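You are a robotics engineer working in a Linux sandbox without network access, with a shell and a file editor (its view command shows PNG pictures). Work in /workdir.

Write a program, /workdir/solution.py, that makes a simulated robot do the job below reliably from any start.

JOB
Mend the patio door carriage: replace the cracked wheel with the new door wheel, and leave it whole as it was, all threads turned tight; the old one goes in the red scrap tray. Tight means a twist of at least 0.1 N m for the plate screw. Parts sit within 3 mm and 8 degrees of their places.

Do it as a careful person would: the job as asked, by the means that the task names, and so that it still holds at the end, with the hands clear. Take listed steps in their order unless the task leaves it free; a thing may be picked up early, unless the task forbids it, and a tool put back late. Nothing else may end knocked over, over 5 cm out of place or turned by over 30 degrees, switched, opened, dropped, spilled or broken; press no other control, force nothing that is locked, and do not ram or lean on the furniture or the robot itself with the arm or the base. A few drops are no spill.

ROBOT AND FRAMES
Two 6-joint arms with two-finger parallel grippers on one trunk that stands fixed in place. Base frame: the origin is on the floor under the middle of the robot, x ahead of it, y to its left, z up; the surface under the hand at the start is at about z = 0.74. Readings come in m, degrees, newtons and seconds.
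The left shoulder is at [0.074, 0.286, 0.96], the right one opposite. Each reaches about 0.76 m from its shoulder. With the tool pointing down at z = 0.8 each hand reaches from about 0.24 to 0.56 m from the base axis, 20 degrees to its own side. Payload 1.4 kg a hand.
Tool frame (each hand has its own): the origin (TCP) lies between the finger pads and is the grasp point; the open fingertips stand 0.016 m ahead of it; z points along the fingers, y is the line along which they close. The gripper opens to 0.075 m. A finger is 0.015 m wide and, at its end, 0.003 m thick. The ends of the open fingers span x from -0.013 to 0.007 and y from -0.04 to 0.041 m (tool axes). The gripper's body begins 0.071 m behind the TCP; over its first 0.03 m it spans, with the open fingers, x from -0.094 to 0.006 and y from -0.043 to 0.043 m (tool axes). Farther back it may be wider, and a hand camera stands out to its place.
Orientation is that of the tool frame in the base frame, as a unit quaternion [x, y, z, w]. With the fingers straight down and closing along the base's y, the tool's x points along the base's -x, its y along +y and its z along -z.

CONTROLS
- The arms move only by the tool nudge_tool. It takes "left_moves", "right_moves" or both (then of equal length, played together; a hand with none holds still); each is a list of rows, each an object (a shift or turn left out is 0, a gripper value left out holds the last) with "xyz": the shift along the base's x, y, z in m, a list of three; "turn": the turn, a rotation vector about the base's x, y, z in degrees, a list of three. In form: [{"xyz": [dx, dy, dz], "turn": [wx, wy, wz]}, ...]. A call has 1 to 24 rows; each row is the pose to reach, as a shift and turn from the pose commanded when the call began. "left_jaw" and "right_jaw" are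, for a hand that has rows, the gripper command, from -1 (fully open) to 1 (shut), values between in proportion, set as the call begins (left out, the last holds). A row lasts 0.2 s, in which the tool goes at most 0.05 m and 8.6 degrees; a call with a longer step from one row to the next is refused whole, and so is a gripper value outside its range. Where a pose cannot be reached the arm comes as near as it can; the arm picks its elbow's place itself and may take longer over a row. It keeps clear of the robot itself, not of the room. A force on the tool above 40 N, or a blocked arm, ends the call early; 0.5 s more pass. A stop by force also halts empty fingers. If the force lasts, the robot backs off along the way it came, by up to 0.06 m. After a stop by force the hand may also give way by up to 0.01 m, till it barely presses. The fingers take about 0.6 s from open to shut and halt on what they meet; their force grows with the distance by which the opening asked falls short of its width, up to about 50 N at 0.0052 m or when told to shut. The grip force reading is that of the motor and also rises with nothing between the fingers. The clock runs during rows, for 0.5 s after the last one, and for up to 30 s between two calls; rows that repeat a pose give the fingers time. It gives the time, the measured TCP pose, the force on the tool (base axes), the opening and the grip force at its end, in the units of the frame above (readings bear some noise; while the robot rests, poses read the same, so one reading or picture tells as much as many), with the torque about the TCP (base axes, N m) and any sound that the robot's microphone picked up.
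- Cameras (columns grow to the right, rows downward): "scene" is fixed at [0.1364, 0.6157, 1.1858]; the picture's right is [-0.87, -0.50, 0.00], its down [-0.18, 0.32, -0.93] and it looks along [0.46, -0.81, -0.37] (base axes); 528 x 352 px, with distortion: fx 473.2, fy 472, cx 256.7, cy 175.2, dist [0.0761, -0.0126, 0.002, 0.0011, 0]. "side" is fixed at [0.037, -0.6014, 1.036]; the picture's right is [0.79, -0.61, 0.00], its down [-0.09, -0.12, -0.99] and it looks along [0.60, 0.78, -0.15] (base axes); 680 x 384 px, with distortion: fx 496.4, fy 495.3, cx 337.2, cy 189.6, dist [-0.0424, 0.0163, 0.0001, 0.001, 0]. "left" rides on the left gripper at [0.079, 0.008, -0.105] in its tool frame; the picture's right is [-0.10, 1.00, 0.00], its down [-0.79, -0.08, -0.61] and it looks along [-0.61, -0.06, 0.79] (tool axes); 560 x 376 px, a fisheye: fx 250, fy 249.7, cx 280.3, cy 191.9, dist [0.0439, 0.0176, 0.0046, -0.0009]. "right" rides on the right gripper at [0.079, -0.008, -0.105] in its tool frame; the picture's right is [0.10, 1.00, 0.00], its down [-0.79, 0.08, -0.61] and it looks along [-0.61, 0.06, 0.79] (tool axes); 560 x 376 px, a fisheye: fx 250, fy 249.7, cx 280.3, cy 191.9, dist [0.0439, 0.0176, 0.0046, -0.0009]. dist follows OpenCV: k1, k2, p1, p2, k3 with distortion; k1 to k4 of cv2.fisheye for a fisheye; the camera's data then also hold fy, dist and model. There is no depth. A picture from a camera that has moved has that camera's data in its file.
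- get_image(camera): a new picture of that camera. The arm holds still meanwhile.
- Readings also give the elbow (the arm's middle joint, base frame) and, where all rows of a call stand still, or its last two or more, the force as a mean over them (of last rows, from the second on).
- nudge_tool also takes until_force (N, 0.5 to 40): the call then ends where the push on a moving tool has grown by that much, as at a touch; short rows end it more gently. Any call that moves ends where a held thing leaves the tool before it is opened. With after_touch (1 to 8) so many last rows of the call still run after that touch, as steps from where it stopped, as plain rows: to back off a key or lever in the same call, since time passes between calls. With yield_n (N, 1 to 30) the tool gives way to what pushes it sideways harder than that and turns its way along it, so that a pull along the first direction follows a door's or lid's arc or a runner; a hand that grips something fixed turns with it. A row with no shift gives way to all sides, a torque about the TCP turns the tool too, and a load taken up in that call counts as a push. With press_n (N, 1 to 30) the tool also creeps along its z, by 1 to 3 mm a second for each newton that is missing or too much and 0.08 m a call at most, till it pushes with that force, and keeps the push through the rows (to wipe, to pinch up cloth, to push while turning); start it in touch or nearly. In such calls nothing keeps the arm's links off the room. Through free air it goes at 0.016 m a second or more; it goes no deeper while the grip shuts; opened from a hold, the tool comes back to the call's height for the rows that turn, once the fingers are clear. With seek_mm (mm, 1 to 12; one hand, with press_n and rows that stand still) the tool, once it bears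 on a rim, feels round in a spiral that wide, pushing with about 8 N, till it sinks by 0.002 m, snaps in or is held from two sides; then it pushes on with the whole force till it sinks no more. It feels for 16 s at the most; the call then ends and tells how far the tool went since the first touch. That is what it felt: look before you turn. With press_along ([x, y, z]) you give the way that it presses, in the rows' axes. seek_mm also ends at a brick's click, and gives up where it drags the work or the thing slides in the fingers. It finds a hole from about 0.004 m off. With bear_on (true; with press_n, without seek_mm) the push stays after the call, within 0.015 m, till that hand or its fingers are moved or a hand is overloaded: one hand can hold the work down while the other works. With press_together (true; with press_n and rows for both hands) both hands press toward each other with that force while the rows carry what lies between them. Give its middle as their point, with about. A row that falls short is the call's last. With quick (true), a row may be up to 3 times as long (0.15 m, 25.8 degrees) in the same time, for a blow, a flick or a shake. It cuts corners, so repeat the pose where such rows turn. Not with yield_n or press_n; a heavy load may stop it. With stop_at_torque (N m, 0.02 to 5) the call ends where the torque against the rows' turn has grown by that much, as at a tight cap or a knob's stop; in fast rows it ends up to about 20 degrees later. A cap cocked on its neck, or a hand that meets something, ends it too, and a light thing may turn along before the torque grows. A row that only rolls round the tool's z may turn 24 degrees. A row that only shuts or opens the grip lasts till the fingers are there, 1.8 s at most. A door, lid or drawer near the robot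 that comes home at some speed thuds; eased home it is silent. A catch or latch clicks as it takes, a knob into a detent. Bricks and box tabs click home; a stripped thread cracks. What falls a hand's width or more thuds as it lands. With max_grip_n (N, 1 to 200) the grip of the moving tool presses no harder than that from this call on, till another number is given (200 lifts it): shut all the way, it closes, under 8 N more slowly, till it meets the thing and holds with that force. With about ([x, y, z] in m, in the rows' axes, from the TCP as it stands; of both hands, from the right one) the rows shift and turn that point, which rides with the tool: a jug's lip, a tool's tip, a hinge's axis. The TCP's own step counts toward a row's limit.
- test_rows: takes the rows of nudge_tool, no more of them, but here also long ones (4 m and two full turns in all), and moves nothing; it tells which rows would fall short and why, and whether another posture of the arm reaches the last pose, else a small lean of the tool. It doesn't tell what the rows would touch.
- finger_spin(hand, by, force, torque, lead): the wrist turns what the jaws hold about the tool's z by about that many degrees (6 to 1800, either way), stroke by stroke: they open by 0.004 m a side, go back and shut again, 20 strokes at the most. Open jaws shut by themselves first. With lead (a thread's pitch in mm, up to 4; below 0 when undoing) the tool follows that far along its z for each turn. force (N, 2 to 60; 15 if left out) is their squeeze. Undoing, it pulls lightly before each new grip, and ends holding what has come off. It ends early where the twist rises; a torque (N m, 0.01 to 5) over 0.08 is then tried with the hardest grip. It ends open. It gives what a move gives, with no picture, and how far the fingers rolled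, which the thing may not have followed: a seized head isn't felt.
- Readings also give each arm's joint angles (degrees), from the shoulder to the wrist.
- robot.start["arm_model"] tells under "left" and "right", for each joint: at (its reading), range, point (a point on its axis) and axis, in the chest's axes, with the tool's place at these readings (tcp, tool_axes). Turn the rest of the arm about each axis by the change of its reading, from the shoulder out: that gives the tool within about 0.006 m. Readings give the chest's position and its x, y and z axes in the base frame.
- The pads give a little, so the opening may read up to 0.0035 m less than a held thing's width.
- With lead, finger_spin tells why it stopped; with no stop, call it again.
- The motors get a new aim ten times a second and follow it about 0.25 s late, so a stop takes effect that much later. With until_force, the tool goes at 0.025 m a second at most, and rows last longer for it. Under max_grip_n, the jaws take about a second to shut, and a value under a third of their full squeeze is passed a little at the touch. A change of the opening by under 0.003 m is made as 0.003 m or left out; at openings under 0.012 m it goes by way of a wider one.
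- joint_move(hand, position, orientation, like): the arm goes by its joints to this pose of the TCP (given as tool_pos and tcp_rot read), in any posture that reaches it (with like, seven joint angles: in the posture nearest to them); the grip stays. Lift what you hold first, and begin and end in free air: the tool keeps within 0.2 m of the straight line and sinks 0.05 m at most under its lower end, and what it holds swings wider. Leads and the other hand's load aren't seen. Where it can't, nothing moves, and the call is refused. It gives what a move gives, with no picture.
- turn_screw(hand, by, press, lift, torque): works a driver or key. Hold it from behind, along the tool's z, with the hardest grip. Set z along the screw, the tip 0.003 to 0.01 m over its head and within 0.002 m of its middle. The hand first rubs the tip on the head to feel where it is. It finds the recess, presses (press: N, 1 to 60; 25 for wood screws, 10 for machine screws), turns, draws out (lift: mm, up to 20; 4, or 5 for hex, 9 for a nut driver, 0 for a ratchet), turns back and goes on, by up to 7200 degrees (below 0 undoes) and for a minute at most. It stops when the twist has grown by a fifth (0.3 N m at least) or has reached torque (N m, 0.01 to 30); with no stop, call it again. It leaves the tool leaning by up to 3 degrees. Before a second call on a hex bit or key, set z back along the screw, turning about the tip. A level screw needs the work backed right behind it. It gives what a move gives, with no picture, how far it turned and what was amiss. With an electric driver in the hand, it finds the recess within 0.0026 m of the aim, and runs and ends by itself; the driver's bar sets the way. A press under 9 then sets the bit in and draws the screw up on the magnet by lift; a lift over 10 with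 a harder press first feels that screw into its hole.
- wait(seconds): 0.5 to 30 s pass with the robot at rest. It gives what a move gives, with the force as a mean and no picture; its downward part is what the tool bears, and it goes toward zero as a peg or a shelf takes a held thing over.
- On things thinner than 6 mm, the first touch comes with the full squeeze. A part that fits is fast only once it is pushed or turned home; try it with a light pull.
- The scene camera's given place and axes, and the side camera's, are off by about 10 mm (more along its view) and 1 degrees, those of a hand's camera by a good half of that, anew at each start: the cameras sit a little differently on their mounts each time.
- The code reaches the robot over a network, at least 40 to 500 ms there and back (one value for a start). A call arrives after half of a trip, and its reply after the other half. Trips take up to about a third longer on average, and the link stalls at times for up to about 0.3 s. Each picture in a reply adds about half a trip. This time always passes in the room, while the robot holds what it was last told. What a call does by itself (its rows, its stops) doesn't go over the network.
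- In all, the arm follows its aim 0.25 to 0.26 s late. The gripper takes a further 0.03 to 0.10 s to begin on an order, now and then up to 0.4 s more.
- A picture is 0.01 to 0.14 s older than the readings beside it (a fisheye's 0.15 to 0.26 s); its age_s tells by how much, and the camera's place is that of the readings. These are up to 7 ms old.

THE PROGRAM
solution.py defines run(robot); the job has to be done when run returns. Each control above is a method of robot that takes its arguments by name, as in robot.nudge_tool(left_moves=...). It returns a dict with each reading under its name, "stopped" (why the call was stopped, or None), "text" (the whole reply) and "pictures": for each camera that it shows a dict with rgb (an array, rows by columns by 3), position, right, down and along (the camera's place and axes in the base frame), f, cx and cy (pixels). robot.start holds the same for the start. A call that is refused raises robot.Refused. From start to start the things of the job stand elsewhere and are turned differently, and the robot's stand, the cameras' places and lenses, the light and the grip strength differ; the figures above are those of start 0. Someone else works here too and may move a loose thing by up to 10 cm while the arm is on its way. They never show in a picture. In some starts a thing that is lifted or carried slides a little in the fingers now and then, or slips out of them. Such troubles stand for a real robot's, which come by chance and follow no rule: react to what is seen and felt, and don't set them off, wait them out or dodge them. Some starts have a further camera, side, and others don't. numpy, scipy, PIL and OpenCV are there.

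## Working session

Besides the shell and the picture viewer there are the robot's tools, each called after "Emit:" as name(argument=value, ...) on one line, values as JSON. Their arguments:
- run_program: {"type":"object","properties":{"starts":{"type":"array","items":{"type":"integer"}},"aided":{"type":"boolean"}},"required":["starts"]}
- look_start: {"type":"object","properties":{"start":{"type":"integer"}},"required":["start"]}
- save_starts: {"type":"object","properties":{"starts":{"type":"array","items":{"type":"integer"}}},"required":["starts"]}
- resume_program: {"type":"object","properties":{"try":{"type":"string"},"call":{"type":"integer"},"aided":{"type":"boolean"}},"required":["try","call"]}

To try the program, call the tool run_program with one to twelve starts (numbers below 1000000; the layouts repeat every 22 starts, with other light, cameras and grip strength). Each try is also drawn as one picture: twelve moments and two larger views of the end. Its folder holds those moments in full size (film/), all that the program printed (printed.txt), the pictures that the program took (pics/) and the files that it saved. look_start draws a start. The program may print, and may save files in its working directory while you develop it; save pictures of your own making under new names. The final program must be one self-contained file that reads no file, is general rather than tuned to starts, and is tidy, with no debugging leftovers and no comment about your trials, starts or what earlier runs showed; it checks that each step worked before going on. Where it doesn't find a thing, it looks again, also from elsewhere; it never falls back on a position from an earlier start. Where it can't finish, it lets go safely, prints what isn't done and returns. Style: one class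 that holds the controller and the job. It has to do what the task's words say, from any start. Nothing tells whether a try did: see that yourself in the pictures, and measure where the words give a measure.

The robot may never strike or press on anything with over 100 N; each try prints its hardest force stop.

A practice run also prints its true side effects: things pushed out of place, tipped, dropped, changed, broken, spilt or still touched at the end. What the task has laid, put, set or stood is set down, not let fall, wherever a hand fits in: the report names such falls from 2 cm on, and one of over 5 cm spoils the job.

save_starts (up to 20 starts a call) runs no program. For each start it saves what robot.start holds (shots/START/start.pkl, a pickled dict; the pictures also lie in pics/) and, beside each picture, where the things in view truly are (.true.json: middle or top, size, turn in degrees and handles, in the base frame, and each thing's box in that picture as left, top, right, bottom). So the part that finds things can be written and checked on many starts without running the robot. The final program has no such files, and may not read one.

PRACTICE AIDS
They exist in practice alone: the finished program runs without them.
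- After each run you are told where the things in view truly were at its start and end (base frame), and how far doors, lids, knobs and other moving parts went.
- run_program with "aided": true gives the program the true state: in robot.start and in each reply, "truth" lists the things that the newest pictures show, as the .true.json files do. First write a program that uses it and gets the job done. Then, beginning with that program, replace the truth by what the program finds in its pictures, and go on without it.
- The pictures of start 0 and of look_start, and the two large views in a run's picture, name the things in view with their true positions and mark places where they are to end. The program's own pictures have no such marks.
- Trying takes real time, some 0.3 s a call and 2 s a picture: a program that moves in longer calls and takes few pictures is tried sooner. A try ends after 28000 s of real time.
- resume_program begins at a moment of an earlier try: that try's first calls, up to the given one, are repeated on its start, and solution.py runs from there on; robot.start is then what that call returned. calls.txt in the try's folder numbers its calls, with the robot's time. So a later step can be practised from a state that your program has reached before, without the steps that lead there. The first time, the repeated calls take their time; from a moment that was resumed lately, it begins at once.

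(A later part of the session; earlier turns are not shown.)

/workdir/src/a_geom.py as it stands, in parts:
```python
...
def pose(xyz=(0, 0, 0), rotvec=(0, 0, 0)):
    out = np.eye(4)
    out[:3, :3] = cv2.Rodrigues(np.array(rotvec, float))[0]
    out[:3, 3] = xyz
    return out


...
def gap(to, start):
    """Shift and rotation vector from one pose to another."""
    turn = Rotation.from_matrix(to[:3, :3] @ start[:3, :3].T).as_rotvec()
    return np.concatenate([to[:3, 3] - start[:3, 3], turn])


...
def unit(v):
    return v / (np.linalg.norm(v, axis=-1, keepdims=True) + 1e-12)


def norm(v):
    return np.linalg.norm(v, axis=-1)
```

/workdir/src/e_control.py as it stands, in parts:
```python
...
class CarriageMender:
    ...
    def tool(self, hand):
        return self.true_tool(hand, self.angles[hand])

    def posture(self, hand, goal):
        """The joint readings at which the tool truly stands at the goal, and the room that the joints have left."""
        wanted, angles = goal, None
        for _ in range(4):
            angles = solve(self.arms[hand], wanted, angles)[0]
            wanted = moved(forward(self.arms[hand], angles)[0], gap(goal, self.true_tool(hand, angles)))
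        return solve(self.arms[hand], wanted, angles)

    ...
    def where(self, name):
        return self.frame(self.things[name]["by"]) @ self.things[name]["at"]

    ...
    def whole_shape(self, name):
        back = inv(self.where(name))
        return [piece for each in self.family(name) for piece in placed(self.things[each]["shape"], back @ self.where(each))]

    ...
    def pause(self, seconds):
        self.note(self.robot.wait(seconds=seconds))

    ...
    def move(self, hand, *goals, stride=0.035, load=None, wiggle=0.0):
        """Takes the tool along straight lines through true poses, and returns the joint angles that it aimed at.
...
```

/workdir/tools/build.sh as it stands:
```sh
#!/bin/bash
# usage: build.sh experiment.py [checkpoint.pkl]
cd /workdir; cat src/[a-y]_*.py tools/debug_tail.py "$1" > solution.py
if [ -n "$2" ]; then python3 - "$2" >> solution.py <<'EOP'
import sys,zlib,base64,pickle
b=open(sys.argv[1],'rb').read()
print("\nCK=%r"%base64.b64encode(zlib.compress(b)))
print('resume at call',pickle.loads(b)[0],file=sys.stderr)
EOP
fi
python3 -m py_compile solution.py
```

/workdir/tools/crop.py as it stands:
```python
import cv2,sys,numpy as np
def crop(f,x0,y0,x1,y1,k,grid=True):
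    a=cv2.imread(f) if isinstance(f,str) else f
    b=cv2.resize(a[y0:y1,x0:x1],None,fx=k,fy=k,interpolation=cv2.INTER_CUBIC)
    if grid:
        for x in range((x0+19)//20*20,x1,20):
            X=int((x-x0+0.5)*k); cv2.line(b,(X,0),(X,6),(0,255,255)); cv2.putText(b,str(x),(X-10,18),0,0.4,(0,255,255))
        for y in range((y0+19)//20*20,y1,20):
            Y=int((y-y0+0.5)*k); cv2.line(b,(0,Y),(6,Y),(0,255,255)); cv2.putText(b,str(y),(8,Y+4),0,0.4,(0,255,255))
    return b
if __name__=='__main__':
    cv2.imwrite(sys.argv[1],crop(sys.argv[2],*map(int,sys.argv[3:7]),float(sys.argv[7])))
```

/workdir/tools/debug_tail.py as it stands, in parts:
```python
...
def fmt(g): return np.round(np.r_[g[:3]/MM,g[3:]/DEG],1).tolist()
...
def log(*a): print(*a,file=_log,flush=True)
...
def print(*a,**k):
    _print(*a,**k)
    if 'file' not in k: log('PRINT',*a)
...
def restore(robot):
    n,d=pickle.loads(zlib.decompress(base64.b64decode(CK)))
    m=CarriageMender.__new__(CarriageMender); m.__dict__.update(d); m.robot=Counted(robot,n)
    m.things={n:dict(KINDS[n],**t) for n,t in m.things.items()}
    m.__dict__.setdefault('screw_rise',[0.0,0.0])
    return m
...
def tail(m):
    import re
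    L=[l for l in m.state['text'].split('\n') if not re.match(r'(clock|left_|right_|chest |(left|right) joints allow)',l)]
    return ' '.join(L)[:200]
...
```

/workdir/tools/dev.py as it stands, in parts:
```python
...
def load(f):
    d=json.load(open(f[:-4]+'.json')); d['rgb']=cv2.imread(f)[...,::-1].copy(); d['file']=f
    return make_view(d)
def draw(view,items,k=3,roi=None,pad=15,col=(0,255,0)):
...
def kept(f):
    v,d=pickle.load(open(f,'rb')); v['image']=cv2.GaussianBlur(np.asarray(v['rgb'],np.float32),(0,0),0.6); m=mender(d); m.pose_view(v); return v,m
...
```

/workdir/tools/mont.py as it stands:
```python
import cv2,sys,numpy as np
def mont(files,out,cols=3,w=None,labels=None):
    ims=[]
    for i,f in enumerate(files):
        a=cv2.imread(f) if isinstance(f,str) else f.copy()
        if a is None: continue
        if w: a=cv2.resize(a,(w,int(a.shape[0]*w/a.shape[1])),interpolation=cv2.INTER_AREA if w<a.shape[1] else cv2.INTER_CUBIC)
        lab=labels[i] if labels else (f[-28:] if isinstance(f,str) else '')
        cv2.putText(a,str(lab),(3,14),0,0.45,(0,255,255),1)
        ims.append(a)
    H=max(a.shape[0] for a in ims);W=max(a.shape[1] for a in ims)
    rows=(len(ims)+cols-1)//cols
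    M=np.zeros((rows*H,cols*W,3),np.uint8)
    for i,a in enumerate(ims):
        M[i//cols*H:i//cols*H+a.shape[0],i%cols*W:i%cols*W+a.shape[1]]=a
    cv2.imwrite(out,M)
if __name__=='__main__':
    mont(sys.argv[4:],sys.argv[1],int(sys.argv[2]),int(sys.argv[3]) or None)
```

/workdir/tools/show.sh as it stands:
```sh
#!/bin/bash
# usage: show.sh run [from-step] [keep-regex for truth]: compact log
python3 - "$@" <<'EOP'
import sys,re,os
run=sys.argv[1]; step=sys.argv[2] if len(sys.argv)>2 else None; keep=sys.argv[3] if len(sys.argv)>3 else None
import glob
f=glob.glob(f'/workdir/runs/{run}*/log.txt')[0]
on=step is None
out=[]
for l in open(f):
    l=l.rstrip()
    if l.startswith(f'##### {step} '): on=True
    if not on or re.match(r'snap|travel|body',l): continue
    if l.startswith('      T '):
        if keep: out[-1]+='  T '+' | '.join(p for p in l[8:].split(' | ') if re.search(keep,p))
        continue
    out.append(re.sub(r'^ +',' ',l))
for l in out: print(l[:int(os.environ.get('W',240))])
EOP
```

```bash
cd /workdir && cat > /tmp/t.py <<'EOP'
exec(open('/workdir/tools/dev.py').read())
for f in sorted(glob.glob('runs/031_start18/v_1[89]*.pkl')):
    v,m=kept(f); print(f,np.degrees(m.angles['right']).round(1), m.state['right_joint angles'], m.state['right_wrist_force'], m.tool('right')[:3,3], np.degrees(m.bias['right']).round(2))
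print(np.degrees(m.arms['right']['range']))
v,m=kept('runs/031_start18/v_186.pkl')
ims=[draw(v,[(m.whole_shape('tray'),m.where('tray'))],1,(0,0,560,376))]
for n in (225,226):
  if os.path.exists(f'runs/031_start9/v_{n}.pkl'):
    v,m=kept(f'runs/031_start9/v_{n}.pkl'); ims.append(draw(v,[(m.whole_shape('stand'),m.where('stand'))],1,(0,0,560,376))); print(n,v.get('age_s'))
print(sorted(glob.glob('runs/031_start9/v_22*')))
cv2.imwrite('view/a.png',np.hstack(ims))
EOP
python3 /tmp/t.py; sed -n 222,229p runs/031_start9/calls.txt; grep -n "play 18[5-9]" runs/031_start18/log.txt | cut -c100-500
```

```text
runs/031_start18/v_184.pkl [ 27.6  27.  110.9   4.8  98.   13.3] [27.6, 27.0, 0.0, 111.1, 4.6, 98.0, 13.3] [0.3, 0.1, -0.6] [ 0.4979 -0.0748  0.8149] [-0.06  0.02  0.02 -0.18 -0.18  0.  ]
runs/031_start18/v_186.pkl [28.9 70.1 34.8 36.4 89.  -0.9] [28.8, 69.8, 0.0, 35.6, 36.0, 89.0, -1.0] [-3.0, -1.8, -0.9] [0.6347 0.0386 0.8018] [-0.05 -0.01 -0.11 -0.24 -0.11 -0.02]
runs/031_start18/v_194.pkl [29.1 72.9 35.2 39.8 89.2 -0.9] [29.1, 72.7, 0.0, 35.7, 39.4, 89.3, -0.9] [-23.9, -13.2, -3.8] [0.614  0.0272 0.7674] [-0.01  0.99 -1.11  0.36 -0.16 -0.05]
[[-148.  173.]
 [ -88.  118.]
 [   2.  175.]
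 [ -88.   88.]
 [   2.  178.]
 [-118.  118.]]
['runs/031_start9/v_22.pkl', 'runs/031_start9/v_227.pkl']
222 477.6 s nudge_tool
223 479.1 s nudge_tool
224 482.1 s nudge_tool
225 482.3 s get_image
226 483.5 s wait
227 483.8 s get_image
228 487.8 s nudge_tool
229 489.1 s nudge_tool

in row 11 (right hand): the force on the tool passed its limit at 40 N (the readings are from after the stop); the commanded pose is now the measured one  stops so far: 1, the hardest at 40 N stopped in row 11 (right hand): the force on the tool passed its limit at 40 N (the readings are from after the stop); the commanded pose is now the measured one
far: 1, the hardest at 40 N
n row 4 (right hand): the force on the tool passed its limit at 40 N (the readings are from after the stop); the commanded pose is now the measured one  stops so far: 2, the hardest at 40 N stopped in row 4 (right hand): the force on the tool passed its limit at 40 N (the readings are from after the stop); the commanded pose is now the measured one
```

View /workdir/view/a.png

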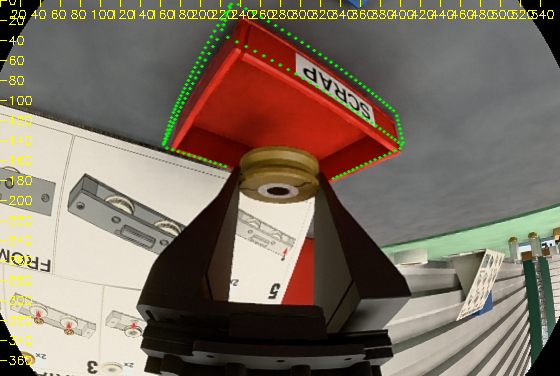

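View /workdir/runs/031_start18/film.png

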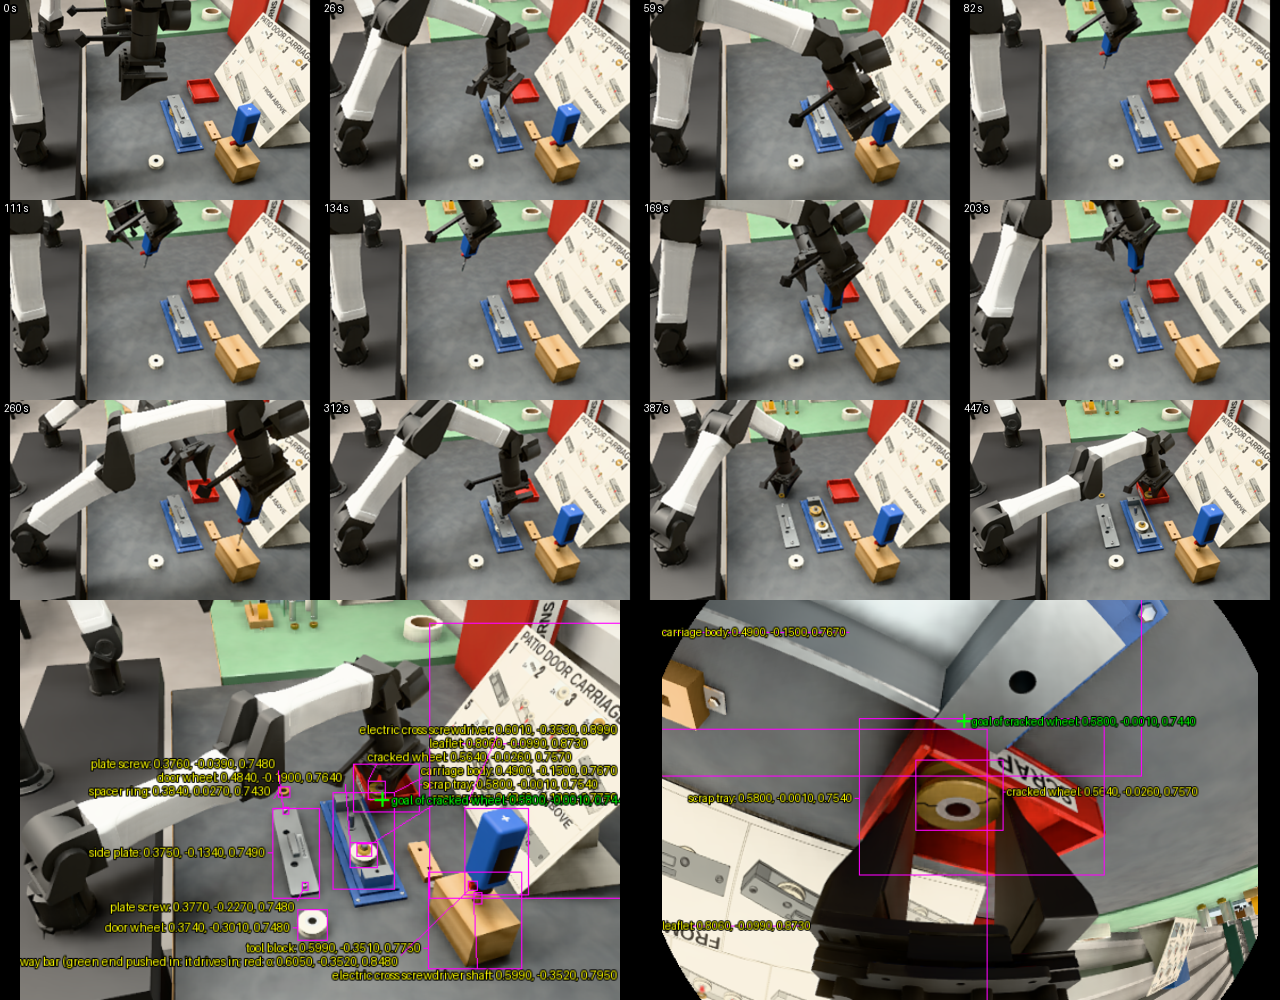

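```bash
cd /workdir && cat > /tmp/t.py <<'EOP'
import pickle
v,d=pickle.load(open('runs/031_start18/v_186.pkl','rb'))
pickle.dump((186,d),open('/tmp/ck186.pkl','wb'))
EOP
python3 /tmp/t.py; cat > exp/e14.py <<'EOP'
def run(robot):
    m=restore(robot)
    here=m.tool('right')
    out=unit((here[:3,3]-m.arms['right']['points'][0])*(1,1,0))
    for k in list(range(0,9))+[6,4,2,0]:
        g=pose(out*0.002*k)@here
        try: a=m.move('right',g,stride=0.005)
        except Trouble as e: print(e); a=m.posture('right',g)[0]
        print(k,np.degrees(a).round(1)[1:4],np.degrees(m.angles['right']).round(1)[1:4],m.state['right_wrist_force'],m.state['right_torque'],fmt(gap(m.tool('right'),g))[:3],tail(m)[:100])
EOP
tools/build.sh exp/e14.py /tmp/ck186.pkl
```

```text
resume at call 186
```

Emit:
resume_program(try="runs/031_start18", call=186)

```text
start 18: the program ran to its end; ended at 439 s after 13 calls; force stops 0; side effects: bog worn is still touched; bog scrap is still touched; picture: runs/032_start18/film.png
truly, at the start (base frame, m): door wheel middle [0.374, -0.301, 0.748], turned 32.0 degrees; door wheel middle [0.484, -0.19, 0.764], turned -90.0 degrees; side plate middle [0.49, -0.15, 0.788], turned -90.0 degrees; plate screw middle [0.49, -0.056, 0.782], turned -90.0 degrees; plate screw middle [0.49, -0.244, 0.782], turned -90.0 degrees; cracked wheel middle [0.484, -0.11, 0.764], turned -90.0 degrees; red scrap tray top [0.621, -0.002, 0.744], turned -3.0 degrees; electric cross screwdriver middle [0.597, -0.351, 0.899], turned -83.0 degrees; carriage body middle [0.49, -0.15, 0.767], turned -90.0 degrees; way bar (green end pushed in: it drives in; red: o middle [0.593, -0.352, 0.848], slid to 0.005 (shut -0.005, open 0.005); electric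 cross screwdriver shaft middle [0.598, -0.351, 0.795], turned to -0.0 degrees (shut 0.0, open 360.0); tool block middle [0.598, -0.351, 0.775], turned -83.0 degrees; scrap tray middle [0.621, -0.002, 0.754], turned -93.0 degrees
truly, at the end (base frame, m): door wheel middle [0.374, -0.301, 0.748], turned 32.0 degrees; spacer ring middle [0.384, 0.027, 0.743], turned -46.0 degrees; door wheel middle [0.484, -0.19, 0.764], turned -90.0 degrees; spacer ring middle [0.484, -0.19, 0.775], turned -90.0 degrees; side plate middle [0.375, -0.134, 0.749], turned -90.0 degrees; plate screw middle [0.376, -0.039, 0.748], turned 98.0 degrees; plate screw middle [0.377, -0.227, 0.748], turned 6.0 degrees; cracked wheel middle [0.589, -0.02, 0.752], turned -75.0 degrees; red scrap tray top [0.608, -0.002, 0.744], turned -4.0 degrees; scrap tray middle [0.608, -0.002, 0.754], turned -94.0 degrees; carriage body middle [0.49, -0.15, 0.767], turned -90.0 degrees; leaflet middle [0.806, -0.099, 0.873], turned -92.0 degrees; tool block middle [0.599, -0.351, 0.775], turned -82.0 degrees; electric cross screwdriver shaft middle [0.599, -0.352, 0.795], turned to 11144.0 degrees (shut 0.0, open 360.0); way bar (green end pushed in: it drives in; red: o middle [0.605, -0.352, 0.848], slid to -0.005 (shut -0.005, open 0.005); electric cross screwdriver middle [0.601, -0.353, 0.899], turned -83.0 degrees
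truly, parts that move: way bar (green end pushed in: it drives in; red: o slides from -5 (shut) to 5 (open) mm: 5 at the start, -5 to 5 on the way, -5 at the end; electric cross screwdriver shaft turns from 0 (shut) to 360 (open) degrees: -0 at the start, -0 to 11144 on the way, 11144 at the end
0 [70.1 34.8 36.4] [69.7 35.6 35.9] [-1.5, -2.1, -1.1] [0.0, 0.01, 0.02] [-0.4, -0.4, -0.7] 
1 [71.3 32.2 37.7] [70.4 34.  36.9] [-5.5, -2.8, -0.9] [0.04, -0.04, 0.04] [-0.8, -0.8, 1.0] 
2 [72.8 29.3 39.2] [72.6 32.7 38.5] [-9.8, -4.9, -1.8] [0.02, 0.02, -0.02] [-8.6, -6.2, -16.7] 
3 [74.6 25.7 41. ] [72.4 36.9 37.8] [-29.9, -15.9, -2.0] [0.07, -0.04, 0.02] [-22.7, -15.5, -37.3] 
4 [77.2 20.5 43.6] [75.5 33.7 39.7] [5.9, 3.4, -1.5] [-0.04, 0.07, 0.01] [-28.0, -17.6, -52.1] 
5 [77.9 19.  44.3] [73.8 34.8 38.7] [-2.9, -1.9, -0.1] [-0.02, -0.04, 0.03] [-25.6, -15.9, -40.3] 
6 [78.  19.  44.3] [73.8 34.8 38.7] [-2.3, -2.3, 0.2] [0.01, -0.03, -0.01] [-27.4, -16.9, -40.2] 
7 [78.  19.  44.2] [73.8 34.7 38.8] [-3.2, -1.3, 0.2] [0.03, -0.01, -0.01] [-29.0, -17.9, -40.2] 
8 [78.  19.  44.1] [73.8 34.6 38.8] [-2.2, -1.3, -1.1] [0.02, -0.05, 0.01] [-30.7, -18.9, -40.1] 
6 [78.  19.  44.3] [74.2 33.7 39.5] [-0.3, 0.1, 0.1] [0.0, 0.0, -0.02] [-27.1, -16.8, -39.6] 
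4 [77.2 20.5 43.6] [74.3 33.7 39.6] [2.5, 0.8, 0.7] [0.01, 0.02, -0.01] [-24.1, -15.3, -39.9] 
2 [72.8 29.3 39.2] [71.7 38.9 37.1] [5.3, 2.0, -0.8] [0.0, 0.0, -0.02] [-25.6, -14.9, -40.1] 
0 [70.1 34.8 36.4] [70.3 41.9 35.6] [2.9, 1.3, 0.9] [-0.01, 0.06, 0.0] [-24.2, -15.6, -40.6]
```

```bash
cd /workdir && cat > exp/e14.py <<'EOP'
def run(robot):
    m=restore(robot)
    here=m.tool('right')
    out=unit((here[:3,3]-m.arms['right']['points'][0])*(1,1,0))
    def show(k,a,g):
        print(k,np.degrees(a).round(1)[1:4],np.degrees(m.angles['right']).round(1)[1:4],m.state['right_wrist_force'],fmt(gap(m.tool('right'),g))[:3],m.state['clock'],[l for l in m.state['text'].split('\n') if 'allow' in l or not re.match('clock|left|right|chest',l)])
    for k in (0,1,1.5,2):
        g=pose(out*0.002*k)@here
        a=m.move('right',g,stride=0.005); show(k,a,g)
        for _ in range(2):
            m.pause(1); show('w',a,g)
    g=pose(-out*0.05+(0,0,0.04))@here
    a=m.move('right',g,stride=0.02); show('back',a,g)
    m.pause(2); show('w',a,g)
EOP
tools/build.sh exp/e14.py /tmp/ck186.pkl
```

```text
resume at call 186
```

Emit:
resume_program(try="runs/031_start18", call=186)

```text
start 18: the program ran to its end; ended at 446 s after 14 calls; force stops 0; side effects: bog worn is still touched; picture: runs/033_start18/film.png
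truly, at the start (base frame, m): door wheel middle [0.374, -0.301, 0.748], turned 32.0 degrees; door wheel middle [0.484, -0.19, 0.764], turned -90.0 degrees; side plate middle [0.49, -0.15, 0.788], turned -90.0 degrees; plate screw middle [0.49, -0.056, 0.782], turned -90.0 degrees; plate screw middle [0.49, -0.244, 0.782], turned -90.0 degrees; cracked wheel middle [0.484, -0.11, 0.764], turned -90.0 degrees; red scrap tray top [0.621, -0.002, 0.744], turned -3.0 degrees; electric cross screwdriver middle [0.597, -0.351, 0.899], turned -83.0 degrees; carriage body middle [0.49, -0.15, 0.767], turned -90.0 degrees; way bar (green end pushed in: it drives in; red: o middle [0.593, -0.352, 0.848], slid to 0.005 (shut -0.005, open 0.005); electric cross screwdriver shaft middle [0.598, -0.351, 0.795], turned to -0.0 degrees (shut 0.0, open 360.0); tool block middle [0.598, -0.351, 0.775], turned -83.0 degrees; scrap tray middle [0.621, -0.002, 0.754], turned -93.0 degrees
truly, at the end (base frame, m): door wheel middle [0.374, -0.301, 0.748], turned 32.0 degrees; spacer ring middle [0.384, 0.027, 0.743], turned -46.0 degrees; door wheel middle [0.484, -0.19, 0.764], turned -90.0 degrees; spacer ring middle [0.484, -0.19, 0.775], turned -90.0 degrees; side plate middle [0.375, -0.134, 0.749], turned -90.0 degrees; plate screw middle [0.376, -0.039, 0.748], turned 98.0 degrees; plate screw middle [0.377, -0.227, 0.748], turned 6.0 degrees; cracked wheel middle [0.573, -0.028, 0.816], turned -72.0 degrees; red scrap tray top [0.617, -0.002, 0.744], turned -4.0 degrees; scrap tray middle [0.617, -0.002, 0.754], turned -94.0 degrees; carriage body middle [0.49, -0.15, 0.767], turned -90.0 degrees; leaflet middle [0.806, -0.099, 0.873], turned -92.0 degrees; way bar (green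 end pushed in: it drives in; red: o middle [0.605, -0.352, 0.848], slid to -0.005 (shut -0.005, open 0.005); electric cross screwdriver shaft middle [0.599, -0.352, 0.795], turned to 11144.0 degrees (shut 0.0, open 360.0); tool block middle [0.599, -0.351, 0.775], turned -82.0 degrees; electric cross screwdriver middle [0.601, -0.353, 0.899], turned -83.0 degrees
truly, parts that move: way bar (green end pushed in: it drives in; red: o slides from -5 (shut) to 5 (open) mm: 5 at the start, -5 to 5 on the way, -5 at the end; electric cross screwdriver shaft turns from 0 (shut) to 360 (open) degrees: -0 at the start, -0 to 11144 on the way, 11144 at the end
0 [70.1 34.8 36.4] [69.8 35.5 36. ] [-1.0, -0.8, -0.1] [-0.3, -0.3, -0.8] 423.2 ["right joints allow a turn about the tool's z of: [120.0, -120.0]"]
w [70.1 34.8 36.4] [69.8 35.4 36. ] [-1.3, -0.5, -1.0] [-0.3, -0.3, -0.7] 425.0 []
w [70.1 34.8 36.4] [69.9 35.3 36.1] [-0.3, -1.0, -0.7] [-0.2, -0.3, -0.7] 426.8 []
1 [71.3 32.2 37.7] [70.4 34.6 36.6] [-2.4, -1.1, -0.6] [-2.4, -1.7, -2.6] 428.0 ["right joints allow a turn about the tool's z of: [120.0, -120.0]"]
w [71.3 32.2 37.7] [70.9 33.  37.3] [-4.0, -1.6, -1.3] [0.1, -0.5, 0.7] 429.8 []
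w [71.3 32.2 37.7] [70.8 33.2 37.1] [-3.7, -2.3, -1.8] [0.2, -0.4, 0.8] 431.6 []
1.5 [72.  30.8 38.4] [71.2 32.5 37.3] [-1.3, 0.3, -1.4] [-0.1, 0.7, 1.3] 432.8 ["right joints allow a turn about the tool's z of: [120.0, -120.0]"]
w [72.  30.8 38.4] [71.5 31.7 37.7] [-3.9, -2.0, -1.0] [0.5, 0.2, 1.1] 434.6 []
w [72.  30.8 38.4] [71.4 32.  37.5] [-3.3, -2.9, -0.3] [0.6, 0.2, 1.2] 436.4 []
2 [72.8 29.3 39.2] [72. 31. 38.] [-3.4, -1.7, -0.2] [0.2, -0.3, 0.4] 437.6 ["right joints allow a turn about the tool's z of: [120.0, -120.0]"]
w [72.8 29.3 39.2] [72.3 33.6 38.4] [-14.2, -7.5, -2.0] [-11.1, -7.6, -18.9] 439.4 []
w [72.8 29.3 39.2] [72.3 33.6 38.4] [-13.6, -6.9, -2.2] [-11.1, -7.6, -18.9] 441.2 []
back [50.1 64.1 27.2] [51.7 63.8 28.4] [5.3, 2.8, -2.0] [-5.0, -4.1, -14.9] 443.2 ["right joints allow a turn about the tool's z of: [120.0, -120.0]"]
w [50.1 64.1 27.2] [51.9 63.6 27.7] [3.8, 2.0, -0.7] [-2.6, -1.6, -15.0] 446.0 []
```

```bash
cd /workdir && W=170 tools/show.sh 031_start10 3 'shaft|block' | sed -n 1,62p
```

```text
##### 3 put the driver down
 play 98 left 22 [1.7, -2.0, 0.6, -0.4, -0.3, -0.2] [0.6, -0.6, 0.5] 0.0745
 play 99 right 24 [-0.0, -1.0, 1.1, -0.3, -0.1, 0.1] [0.5, -0.1, -3.5] 0.0418
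 play 100 right 3 [-0.1, -1.0, 0.9, -0.1, -0.1, 0.0] [0.7, 0.9, -2.1] 0.0418
sight right stand 0.71 331 [-1.6, -0.6, 0.3, -0.0, 0.1, 0.1] 1.5
refine driver 1 0.85 107 [0.5, -0.2, 0.3, -0.0, 0.1, -0.0] 1
sight right block 0.92 119 [0.4, -0.5, 0.5, -0.1, -0.1, 0.0] 0.6
 play 102 right 16 [-0.6, -0.2, 6.9, -0.4, -0.9, -0.2] [-3.9, 1.7, -4.6] 0.0418
 play 103 left 24 [-0.2, -0.3, 5.4, -0.2, -0.1, 0.5] [-2.8, 2.1, 0.5] 0.0745
 play 104 left 4 [-1.4, 1.0, 4.1, -0.1, 0.0, 0.4] [-0.8, 2.2, 0.3] 0.0745
sight left stand 0.68 204 [1.6, 0.8, 0.2, 0.1, 0.1, 0.2] 4.1
sight right stand 0.67 97 [10.9, -1.3, 3.5, -0.0, -0.9, -0.3] 22.0
sight left block 0.75 150 [0.7, 0.4, -0.3, -0.0, -0.1, 0.1] 0.5
sight right block 0.9 61 [0.8, -1.3, 2.7, -0.3, 0.1, 0.4] 9.2
refine driver 2 0.48 157 [0.6, -0.2, 0.9, 0.3, 1.3, -0.4] 3
>> watched  driver@[40.7, -252.7, 86.5]  T r shaft [41, -253, 85] 9882.7 | l block [52, -254, 35] 0
 align [-11.2   1.3  10.5]
 play 107 right 13 [1.1, -0.4, -4.1, -0.0, 0.4, -0.1] [0.4, -0.9, -2.3] 0.0418
 align [-0.1 -0.6 -4. ]
 play 108 right 13 [-0.4, 0.9, -4.7, 0.3, 0.8, -0.0] [2.8, -1.2, -2.0] 0.0418
 align [-2.4  1.8 -4.2]
 play 109 right 13 [-0.2, -0.3, -1.0, 0.0, -0.1, -0.0] [-0.1, 0.6, -3.6] 0.0418
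 align [ 0.1 -0.3 -1.1]
 play 110 right 6 [3.0, -1.6, 13.0, -0.5, -1.7, 0.0] [3.2, -2.1, 4.8] 0.0418
sight left stand 0.68 203 [-0.2, 0.1, -0.1, -0.0, 0.1, 0.1] 0.8
sight right stand 0.87 80 [-4.3, -0.1, -0.9, -0.0, 0.4, 0.3] 6.8
sight left block 0.72 142 [0.1, -0.3, -0.3, 0.0, -0.1, 0.2] 0.4
sight right block 0.92 56 [-0.1, 0.4, -0.4, 0.0, 0.0, -0.1] 0.6
refine driver 2 0.66 211 [-0.9, 0.1, 0.3, 0.0, -0.8, 0.2] 1
>> watched  driver@[66.9, -256.7, 69.7]  T r shaft [68, -258, 70] 9882.7 | l block [52, -254, 35] 0
in the block [15.4 -0.4 69.7]
PRINT Trying again: the driver doesn't go into its hole.
 play 113 right 8 [-0.4, 1.0, 2.3, -0.1, -0.4, -0.0] [-2.8, 0.8, -5.3] 0.0418
 play 114 left 24 [2.6, -0.7, -0.0, 0.1, -0.3, 0.3] [0.5, -0.4, 0.5] 0.0745
 play 115 left 4 [1.3, -1.0, -0.4, 0.3, -0.1, -0.1] [-0.9, -0.6, 1.1] 0.0745
 play 116 right 16 [1.3, -0.1, -0.0, -0.1, 0.1, 0.1] [0.9, -0.2, -3.1] 0.0418
sight right stand 0.71 328 [-1.2, 0.2, 0.3, 0.0, 0.1, 0.1] 0.9
refine driver 1 0.81 101 [0.2, 0.1, -0.4, -0.2, -0.3, 0.0] 1
sight right block 0.93 123 [-0.2, -0.5, 0.1, -0.0, -0.1, -0.4] 0.5
 play 118 right 16 [-0.6, 0.2, 6.9, -0.2, -0.8, 0.1] [-4.4, 1.2, -4.8] 0.0418
 play 119 left 24 [0.4, 1.4, 6.9, -0.4, -0.1, 0.8] [2.7, -3.2, 1.5] 0.0745
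 play 120 left 4 [-0.3, 2.3, 1.3, 0.1, 0.4, 0.7] [-0.5, 1.3, -0.2] 0.0745
sight left stand 0.68 219 [-0.4, -0.4, 0.2, -0.0, 0.0, 0.0] 1.7
sight right stand 0.76 93 [9.7, -1.5, 2.6, -0.1, -0.9, -0.3] 19.1
sight left block 0.73 145 [0.1, -0.4, 0.1, -0.1, -0.0, 0.1] 0.2
sight right block 0.89 59 [1.2, -0.5, 1.7, -0.3, 0.0, 0.4] 6.4
refine driver 2 0.5 164 [0.4, -0.1, 0.5, 0.3, 1.1, -0.3] 3
>> watched  driver@[44.3, -252.5, 91.5]  T r shaft [46, -253, 90] 9882.7 | l block [52, -254, 35] 0
 align [-7.4  2.  15.5]
 play 123 right 13 [-1.3, -0.5, -2.2, 0.2, 0.3, -0.1] [-2.5, 0.9, -4.1] 0.0418
 align [-2.2  0.3 -2. ]
 play 124 right 13 [0.2, -0.1, -3.7, 0.1, 0.4, -0.1] [-1.5, 1.5, -3.9] 0.0418
 align [-0.9  0.3 -3.6]
 play 125 right 13 [-0.2, -0.5, 3.8, -0.2, -0.4, 0.1] [-2.6, 1.1, -4.5] 0.0418
 align [ 0.9 -1.   3.6]
 play 126 right 13 [0.2, -0.2, -2.4, 0.2, 0.2, -0.1] [0.4, -0.1, -3.7] 0.0418
 align [-0.4  0.5 -2.3]
 play 127 right 6 [4.3, -1.3, 14.3, -0.4, -1.8, -0.0] [3.7, -1.1, 3.6] 0.0418
sight left stand 0.71 217 [-0.3, -0.2, -0.1, -0.0, 0.1, 0.0] 0.9
sight right stand 0.87 81 [-3.2, -0.1, -0.5, -0.0, 0.3, 0.2] 7.7
sight left block 0.71 140 [0.0, 0.4, -0.3, 0.0, -0.0, 0.1] 0.5
sight right block 0.93 56 [-0.1, 0.4, -0.2, 0.0, 0.0, -0.1] 0.5
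```

```bash
cd /workdir && cat > /tmp/t.py <<'EOP'
import glob,re,pickle,numpy as np
rows=[]
for f in sorted(glob.glob('runs/031_*/log.txt')+glob.glob('runs/028_*/log.txt')):
    d=f[:-8]; cur=None; step=0; last={}
    for l in open(f):
        if l.startswith('#####'): step=int(l.split()[1])
        if l.startswith('snap'): last[l.split()[1]]=l.split()[2]
        m=re.match(r'sight right stand (\S+) (\d+) (\[.*\]) (\S+)',l)
        if m and step>0:
            v,s=pickle.load(open(f'{d}/{last["right"]}.pkl','rb'))
            rows.append((d[5:],last['right'],step,np.degrees(v['angles']),float(m[1]),int(m[2]),np.array(eval(m[3])),float(m[4]),s['state']['right_joint angles']))
for lo,hi in ((0,22),(22,26),(26,30),(30,35),(35,40),(40,50),(50,70),(70,180)):
    r=[np.linalg.norm(x[6][:3]) for x in rows if lo<=x[3][2]<hi]
    if r: print(lo,hi,len(r),np.percentile(r,[50,90,100]).round(1))
for x in rows:
    if np.linalg.norm(x[6][:3])>6.5 or x[3][2]<30: print(x[0],x[1],x[2],x[3].round(0)[1:4],x[8][3],x[4],x[5],x[6],x[7])
EOP
python3 /tmp/t.py
```

```text
0 22 7 [2.6 7.8 9.8]
22 26 11 [ 6.5 10.1 11.5]
26 30 16 [ 0.9  7.  10.5]
30 35 25 [0.9 3.8 5.2]
35 40 36 [0.8 4.8 6.7]
40 50 86 [0.5 1.4 8.2]
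50 70 237 [0.5 1.1 3.8]
70 180 474 [0.6 1.5 7.4]
028_start1 v_20 1 [  8. 105.  46.] 105.4 0.73 633 [-2.7 -4.1 -5.3 -0.7  0.6  0.1] 1.6
028_start17 v_147 3 [54. 24. 60.] 25.2 0.58 130 [ 7.5  0.6  3.7  0.2 -0.7  0. ] 16.1
028_start17 v_172 3 [57. 23. 58.] 24.0 0.72 145 [ 7.2 -0.7 -0.5 -0.2 -0.5 -0.3] 27.3
028_start17 v_177 3 [41. 48. 55.] 48.3 0.64 361 [-7.9  1.5 -1.8  0.1  0.7  0.1] 27.8
028_start17 v_182 3 [56. 24. 64.] 24.9 0.7 339 [ 9.  -0.9  4.4  0.1 -0.8 -0. ] 39.5
028_start17 v_198 3 [55. 24. 61.] 24.8 0.71 134 [ 8.9  1.2  3.   0.2 -0.8 -0.3] 29.5
028_start5 v_77 2 [57. 23. 72.] 22.1 0.9 80 [-0.8 -0.5 -0.3 -0.1  0.2 -0.1] 0.9
028_start5 v_80 2 [56. 28. 69.] 27.1 0.84 103 [-0.3  0.7 -0.2  0.1  0.  -0.1] 0.9
028_start5 v_95 2 [55. 29. 68.] 28.9 0.84 91 [-0.   0.3  0.1  0.   0.  -0. ] 0.2
028_start5 v_241 9 [68. 28. 77.] 27.0 0.83 687 [-0.4 -0.4 -0.  -0.   0.1 -0.1] 0.8
031_start10 v_20 1 [18. 94. 36.] 93.9 0.81 684 [-4.1 -5.  -3.6 -0.8  0.5  0. ] 4.1
031_start10 v_106 3 [51. 25. 70.] 25.7 0.67 97 [10.9 -1.3  3.5 -0.  -0.9 -0.3] 22.0
031_start10 v_122 3 [50. 27. 68.] 27.2 0.76 93 [ 9.7 -1.5  2.6 -0.1 -0.9 -0.3] 19.1
031_start10 v_141 3 [51. 28. 68.] 28.5 0.62 120 [10.  -0.5  3.   0.1 -0.8 -0.4] 22.0
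031_start10 v_219 8 [68. 35. 49.] 35.9 0.34 85 [ 6.1  1.9  1.9 -0.2 -0.4  0.6] 33.5
031_start10 v_235 8 [69. 40. 41.] 40.2 0.8 208 [ 6.2  2.6 -0.3  0.1  0.  -0.1] 29.9
031_start11 v_370 13 [55. 22. 70.] 24.2 0.57 103 [ 6.4  0.8  0.9  0.2 -0.7 -0.1] 13.4
031_start11 v_395 13 [54. 28. 64.] 29.1 0.63 79 [-3.4 -1.7 -0.6 -0.3  0.3  0.3] 12.2
031_start11 v_405 13 [53. 25. 69.] 25.6 0.6 96 [ 4.5  0.7  0.9  0.1 -0.5 -0.1] 7.4
031_start15 v_75 2 [54. 30. 67.] 31.0 0.82 117 [ 0.2  0.5  1.2  0.  -0.  -0.1] 1.6
031_start15 v_309 12 [52. 30. 68.] 30.8 0.84 123 [ 1.   0.  -0.   0.1 -0.1 -0.2] 2.3
031_start15 v_321 12 [55. 28. 68.] 29.2 0.81 121 [ 0.6  0.2  0.2  0.  -0.  -0. ] 1.4
031_start15 v_330 12 [55. 29. 67.] 30.2 0.78 122 [-0.5  0.1 -0.1  0.1  0.1 -0.1] 2.1
031_start16 v_179 6 [72. 23. 73.] 22.8 0.8 664 [1.4 0.5 0.7 0.  0.1 0. ] 2.9
031_start16 v_245 8 [69. 27. 69.] 27.7 0.8 628 [ 0.6 -0.6 -0.2 -0.   0.1 -0.1] 4.1
031_start16 v_262 9 [75. 19. 74.] 16.1 0.79 602 [2.3 1.  0.7 0.  0.1 0.1] 5.4
031_start16 v_265 9 [75. 21. 72.] 20.7 0.76 574 [ 0.3  1.3 -1.2  0.1  0.   0.1] 19.4
031_start16 v_274 9 [74. 19. 77.] 13.9 0.78 651 [-4.4 -3.5 -3.3 -0.6  0.9 -0. ] 91.6
031_start20 v_152 6 [71. 24. 70.] 25.3 0.77 576 [ 0.1 -0.3 -0.5  0.   0.  -0.1] 0.6
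031_start20 v_228 8 [73. 25. 70.] 25.3 0.73 491 [-0.3 -0.7  0.1  0.   0.  -0. ] 1.0
031_start20 v_230 8 [73. 27. 68.] 27.5 0.69 448 [ 0.2  0.5  0.3  0.1 -0.   0. ] 3.0
031_start20 v_245 8 [73. 20. 73.] 21.1 0.75 581 [-0.1 -0.4 -0.4 -0.   0.  -0. ] 1.2
031_start20 v_307 9 [71. 27. 68.] 28.1 0.77 555 [-0.  -0.   0.1  0.1  0.1 -0. ] 0.3
031_start20 v_309 9 [71. 30. 66.] 30.2 0.76 543 [-0.7  0.6 -0.3  0.   0.1  0.1] 6.4
031_start20 v_321 9 [72. 19. 75.] 16.5 0.79 623 [-1.  -0.2 -0.3  0.   0.1  0.1] 2.6
031_start7 v_113 3 [50. 29. 76.] 29.1 0.69 278 [ 0.4  0.6  1.4  0.1 -0.   0.2] 2.6
031_start7 v_354 13 [51. 28. 76.] 28.2 0.71 338 [ 1.2  0.1  1.1  0.1 -0.1 -0. ] 2.7
031_start9 v_227 9 [72. 19. 87.] 20.0 0.4 319 [ 7.7  5.1  3.3  0.4 -0.8  0.2] 79.4
031_start9 v_255 9 [73. 21. 87.] 20.8 0.16 126 [-2.5  0.8 -2.7  0.1  0.3  0.5] 16.3
```

```bash
cd /workdir && W=200 tools/show.sh 031_start10 8 'r wheel' | sed -n 1,48p
```

```text
##### 8 fit the new wheel
plan new wheel ('right', 0.3839724354387525)
 play 217 right 3 [1.5, 0.5, -2.6, -0.2, 0.1, -0.1] [2.6, 1.0, 0.2] 0.06  {'max_grip_n': 200, 'right_jaw': -0.5733333333333333}
 play 218 right 20 [1.3, -0.2, 3.5, 0.3, -0.5, 0.1] [-2.7, -0.9, -0.6] 0.06
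sight right stand 0.34 85 [6.1, 1.9, 1.9, -0.2, -0.4, 0.6] 33.5
sight right new wheel 0.81 59 [8.3, 2.7, 0.6, 0.0, -0.1, 0.0] 1.7
PRINT Trying again: there is no room to grip the new wheel.
 play 220 right 7 [-11.3, -2.6, -28.6, -0.5, 2.9, -0.2] [3.0, 0.7, -0.5] 0.06 stopped in row 7 (right hand): the arm was blocked (hand on something outside); the commanded pose is now the measured one
PRINT Trying again: the arm stopped early: stopped in row 7 (right hand): the arm was blocked (hand on something outside); the commanded pose is now the measured one.
plan new wheel ('right', 0.4188790204786391)
 play 221 right 3 [-2.7, -0.9, 2.4, -0.2, 0.6, 0.0] [3.0, 0.1, 0.1] 0.06  {'max_grip_n': 200, 'right_jaw': -0.5733333333333333} stops so far: 1
 play 222 right 14 [0.4, 0.1, 6.3, -0.1, -0.1, 0.2] [0.0, -0.3, 0.5] 0.06   stops so far: 1
sight right stand 0.34 72 [3.5, 3.6, 0.3, 0.3, -0.1, -0.5] 16.9
sight right new wheel 0.81 60 [2.5, 0.5, 0.7, 0.0, -0.1, 0.0] 0.6
 play 224 right 15 [-0.9, -0.8, -0.6, -0.2, 0.1, 0.1] [0.6, -0.6, -0.9] 0.06   stops so far: 1
sight right stand 0.38 90 [4.6, 2.0, 1.2, -0.3, -0.2, 0.6] 25.6
sight right new wheel 0.74 54 [-4.1, -0.5, 0.2, 0.0, -0.1, -0.0] 0.5
 align [ 3.5 -0.3  1.6]
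 play 226 right 13 [-3.1, -0.9, -2.8, -0.1, 0.4, -0.0] [-0.1, -0.1, -0.5] 0.06   stops so far: 1
 align [-3.2 -0.8 -2.7]
 play 227 right 13 [2.1, 0.4, 6.0, 0.1, -0.5, -0.1] [-0.7, -0.4, 0.1] 0.06   stops so far: 1
 align [2.2 0.3 5.9]
 play 228 right 13 [-3.1, -0.8, -3.7, -0.2, 0.7, 0.1] [-2.0, -0.6, -0.9] 0.06   stops so far: 1
 align [-3.3 -0.7 -3.5]
 play 229 right 13 [1.4, 0.2, 2.9, 0.0, -0.4, -0.1] [-2.2, -0.5, -0.4] 0.06   stops so far: 1
 align [1.5 0.1 2.8]
 play 230 right 13 [0.7, 0.7, -0.6, 0.1, -0.1, 0.1] [1.4, 0.4, -0.7] 0.06   stops so far: 1
 align [ 0.8  0.7 -0.7]
 play 231 right 6 [0.7, 0.5, 2.9, 0.1, -0.2, 0.1] [0.6, 0.7, -0.1] 0.06   stops so far: 1
 sink [-0.7, -0.5, -2.8, -0.1, 0.2, -0.1]
 play 232 right 2 [-0.1, -0.7, 0.6, 0.2, -0.1, 0.1] [3.8, 1.0, -0.5] 0.06   stops so far: 1
 sink [0.7, 0.9, 1.4, -0.1, 0.0, -0.0]
>> at the new wheel [-0.7, -0.9, -1.4, 0.1, -0.0, 0.0]  stops so far: 1  T r wheel [92, 48, 8] 0 | r wheel [-6, -40, 24] 0
 play 233 right 7 [1.1, 0.6, 2.8, 0.2, -0.3, -0.1] [2.2, 0.5, 1.2] 0.0429  {'max_grip_n': 25, 'right_jaw': 1.0} stops so far: 1
 play 234 right 7 [0.5, 0.7, -0.9, 0.0, 0.1, -0.0] [-1.2, -1.8, -0.1] 0.0429   stops so far: 1
>> lifted new wheel [0.6, 0.6, -0.8, 0.0, 0.1, -0.0]  new wheel@[99.7, 51.5, 23.4] stops so far: 1  T r wheel [91, 48, 31] 0 | r wheel [-6, -40, 24] 0
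sight right stand 0.8 208 [6.2, 2.6, -0.3, 0.1, 0.0, -0.1] 29.9
refine new wheel 1 0.73 46 [-4.3, -1.2, -0.1, 0.1, -0.3, 0.0] 5
 play 236 right 24 [0.4, 1.2, 3.6, 0.0, 0.1, 0.2] [0.2, 0.0, -0.9] 0.0429   stops so far: 1
 play 237 right 3 [0.4, 1.0, 3.2, -0.1, 0.2, -0.1] [-0.2, -0.9, -1.0] 0.0429   stops so far: 1
sight right stand 0.73 186 [-1.4, -0.2, -0.7, 0.2, -0.0, -0.1] 2.1
refine new wheel 1 0.67 42 [-0.0, -0.0, -0.0, -0.1, 0.0, 0.0] 1
 align [7.6 3.5 8.6]
 play 239 right 13 [-0.4, -0.7, -1.2, -0.2, 0.2, -0.2] [0.7, 0.8, -0.2] 0.0429   stops so far: 1
 align [-0.4 -0.7 -1. ]
 play 240 right 7 [1.6, 1.3, 3.5, 0.2, -0.2, -0.2] [-0.5, -0.1, -0.5] 0.0429   stops so far: 1
 sink [-1.6, -1.2, -3.4, -0.2, 0.3, 0.2]
 play 241 right 2 [1.8, 0.7, 3.7, 0.2, -0.4, -0.2] [1.0, 0.0, 0.6] 0.0429   stops so far: 1
```

```bash
cd /workdir && for r in 031_start16 031_start20; do echo $r; W=200 tools/show.sh $r 1 'shaft|e screw' | grep -B14 "PRINT Trying again: the bit" | grep -v "play\|stand" ; done
```

```text
031_start16
>> watched  driver@[0.7, 95.1, 50.1]  T e screw [0, 94, 42] 0 | e screw [0, -94, 46] 0 | r shaft [1, 96, 50] 5151.7
 align [ 0.8  1.  -3.7]
 align [-0.4 -0.4 -2.8]
 align [-0.1  0.4  1.4]
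>> over the screw  driver@[-0.1, 94.4, 55.2]  T e screw [0, 94, 42] 0 | e screw [0, -94, 46] 0 | r shaft [2, 96, 57] 5151.7
>> down  driver@[-0.2, 94.2, 48.0]  T e screw [0, 94, 42] 0 | e screw [0, -94, 46] 0 | r shaft [2, 96, 50] 5151.7
>> set in  driver@[0.7, 94.6, 48.2]  T e screw [0, 94, 42] 0 | e screw [0, -94, 46] 0 | r shaft [3, 96, 50] 5172.3
refine driver 2 0.6 210 [0.8, 0.3, 0.2, 0.1, 0.1, -0.2] 3
>> watched  driver@[2.1, 96.1, 49.1]  T e screw [0, 94, 42] 0 | e screw [0, -94, 46] 0 | r shaft [3, 96, 50] 5172.3
PRINT Trying again: the bit missed the recess.
--
 align [ 0.3 -0.4  1.6]
 align [-0.6 -0.8 -1.5]
 align [-0.3 -0.2 -1.8]
>> over the screw  driver@[-0.3, 93.8, 52.0]  T e screw [0, 94, 42] 0 | e screw [0, -94, 46] 0 | r shaft [2, 95, 53] 5172.3
>> down  driver@[1.5, 95.9, 49.0]  T e screw [0, 94, 42] 0 | e screw [0, -94, 46] 0 | r shaft [3, 97, 50] 5172.3
>> set in  driver@[3.1, 95.6, 49.2]  T e screw [0, 94, 42] 0 | e screw [0, -94, 46] 0 | r shaft [2, 96, 50] 5172.3
refine driver 2 0.59 206 [-1.5, -0.7, -0.8, -0.1, -0.1, 0.1] 3
>> watched  driver@[2.0, 95.6, 49.1]  T e screw [0, 94, 42] 0 | e screw [0, -94, 46] 0 | r shaft [2, 96, 50] 5172.3
PRINT Trying again: the bit missed the recess.
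031_start20
 align [-0.6 -1.8 -1.4]
 align [0.4 1.6 2.1]
 align [-1.9 -0.5 -1.9]
>> over the screw  driver@[1.8, 93.9, 57.7]  T e screw [0, 94, 46] 0 | e screw [0, -94, 42] 0 | r shaft [5, 95, 54] 9981.3
>> down  driver@[1.6, 94.4, 56.5]  T e screw [0, 94, 46] 0 | e screw [0, -94, 42] 0 | r shaft [5, 95, 53] 9981.3
>> set in  driver@[1.8, 95.2, 56.8]  T e screw [0, 94, 46] 0 | e screw [0, -94, 42] 0 | r shaft [5, 95, 53] 9981.3
refine driver 2 0.63 221 [0.3, -0.3, -4.3, 0.5, -0.6, -0.6] 3
>> watched  driver@[4.3, 96.3, 52.4]  T e screw [0, 94, 46] 0 | e screw [0, -94, 42] 0 | r shaft [5, 95, 53] 9981.3
PRINT Trying again: the bit missed the recess.
```

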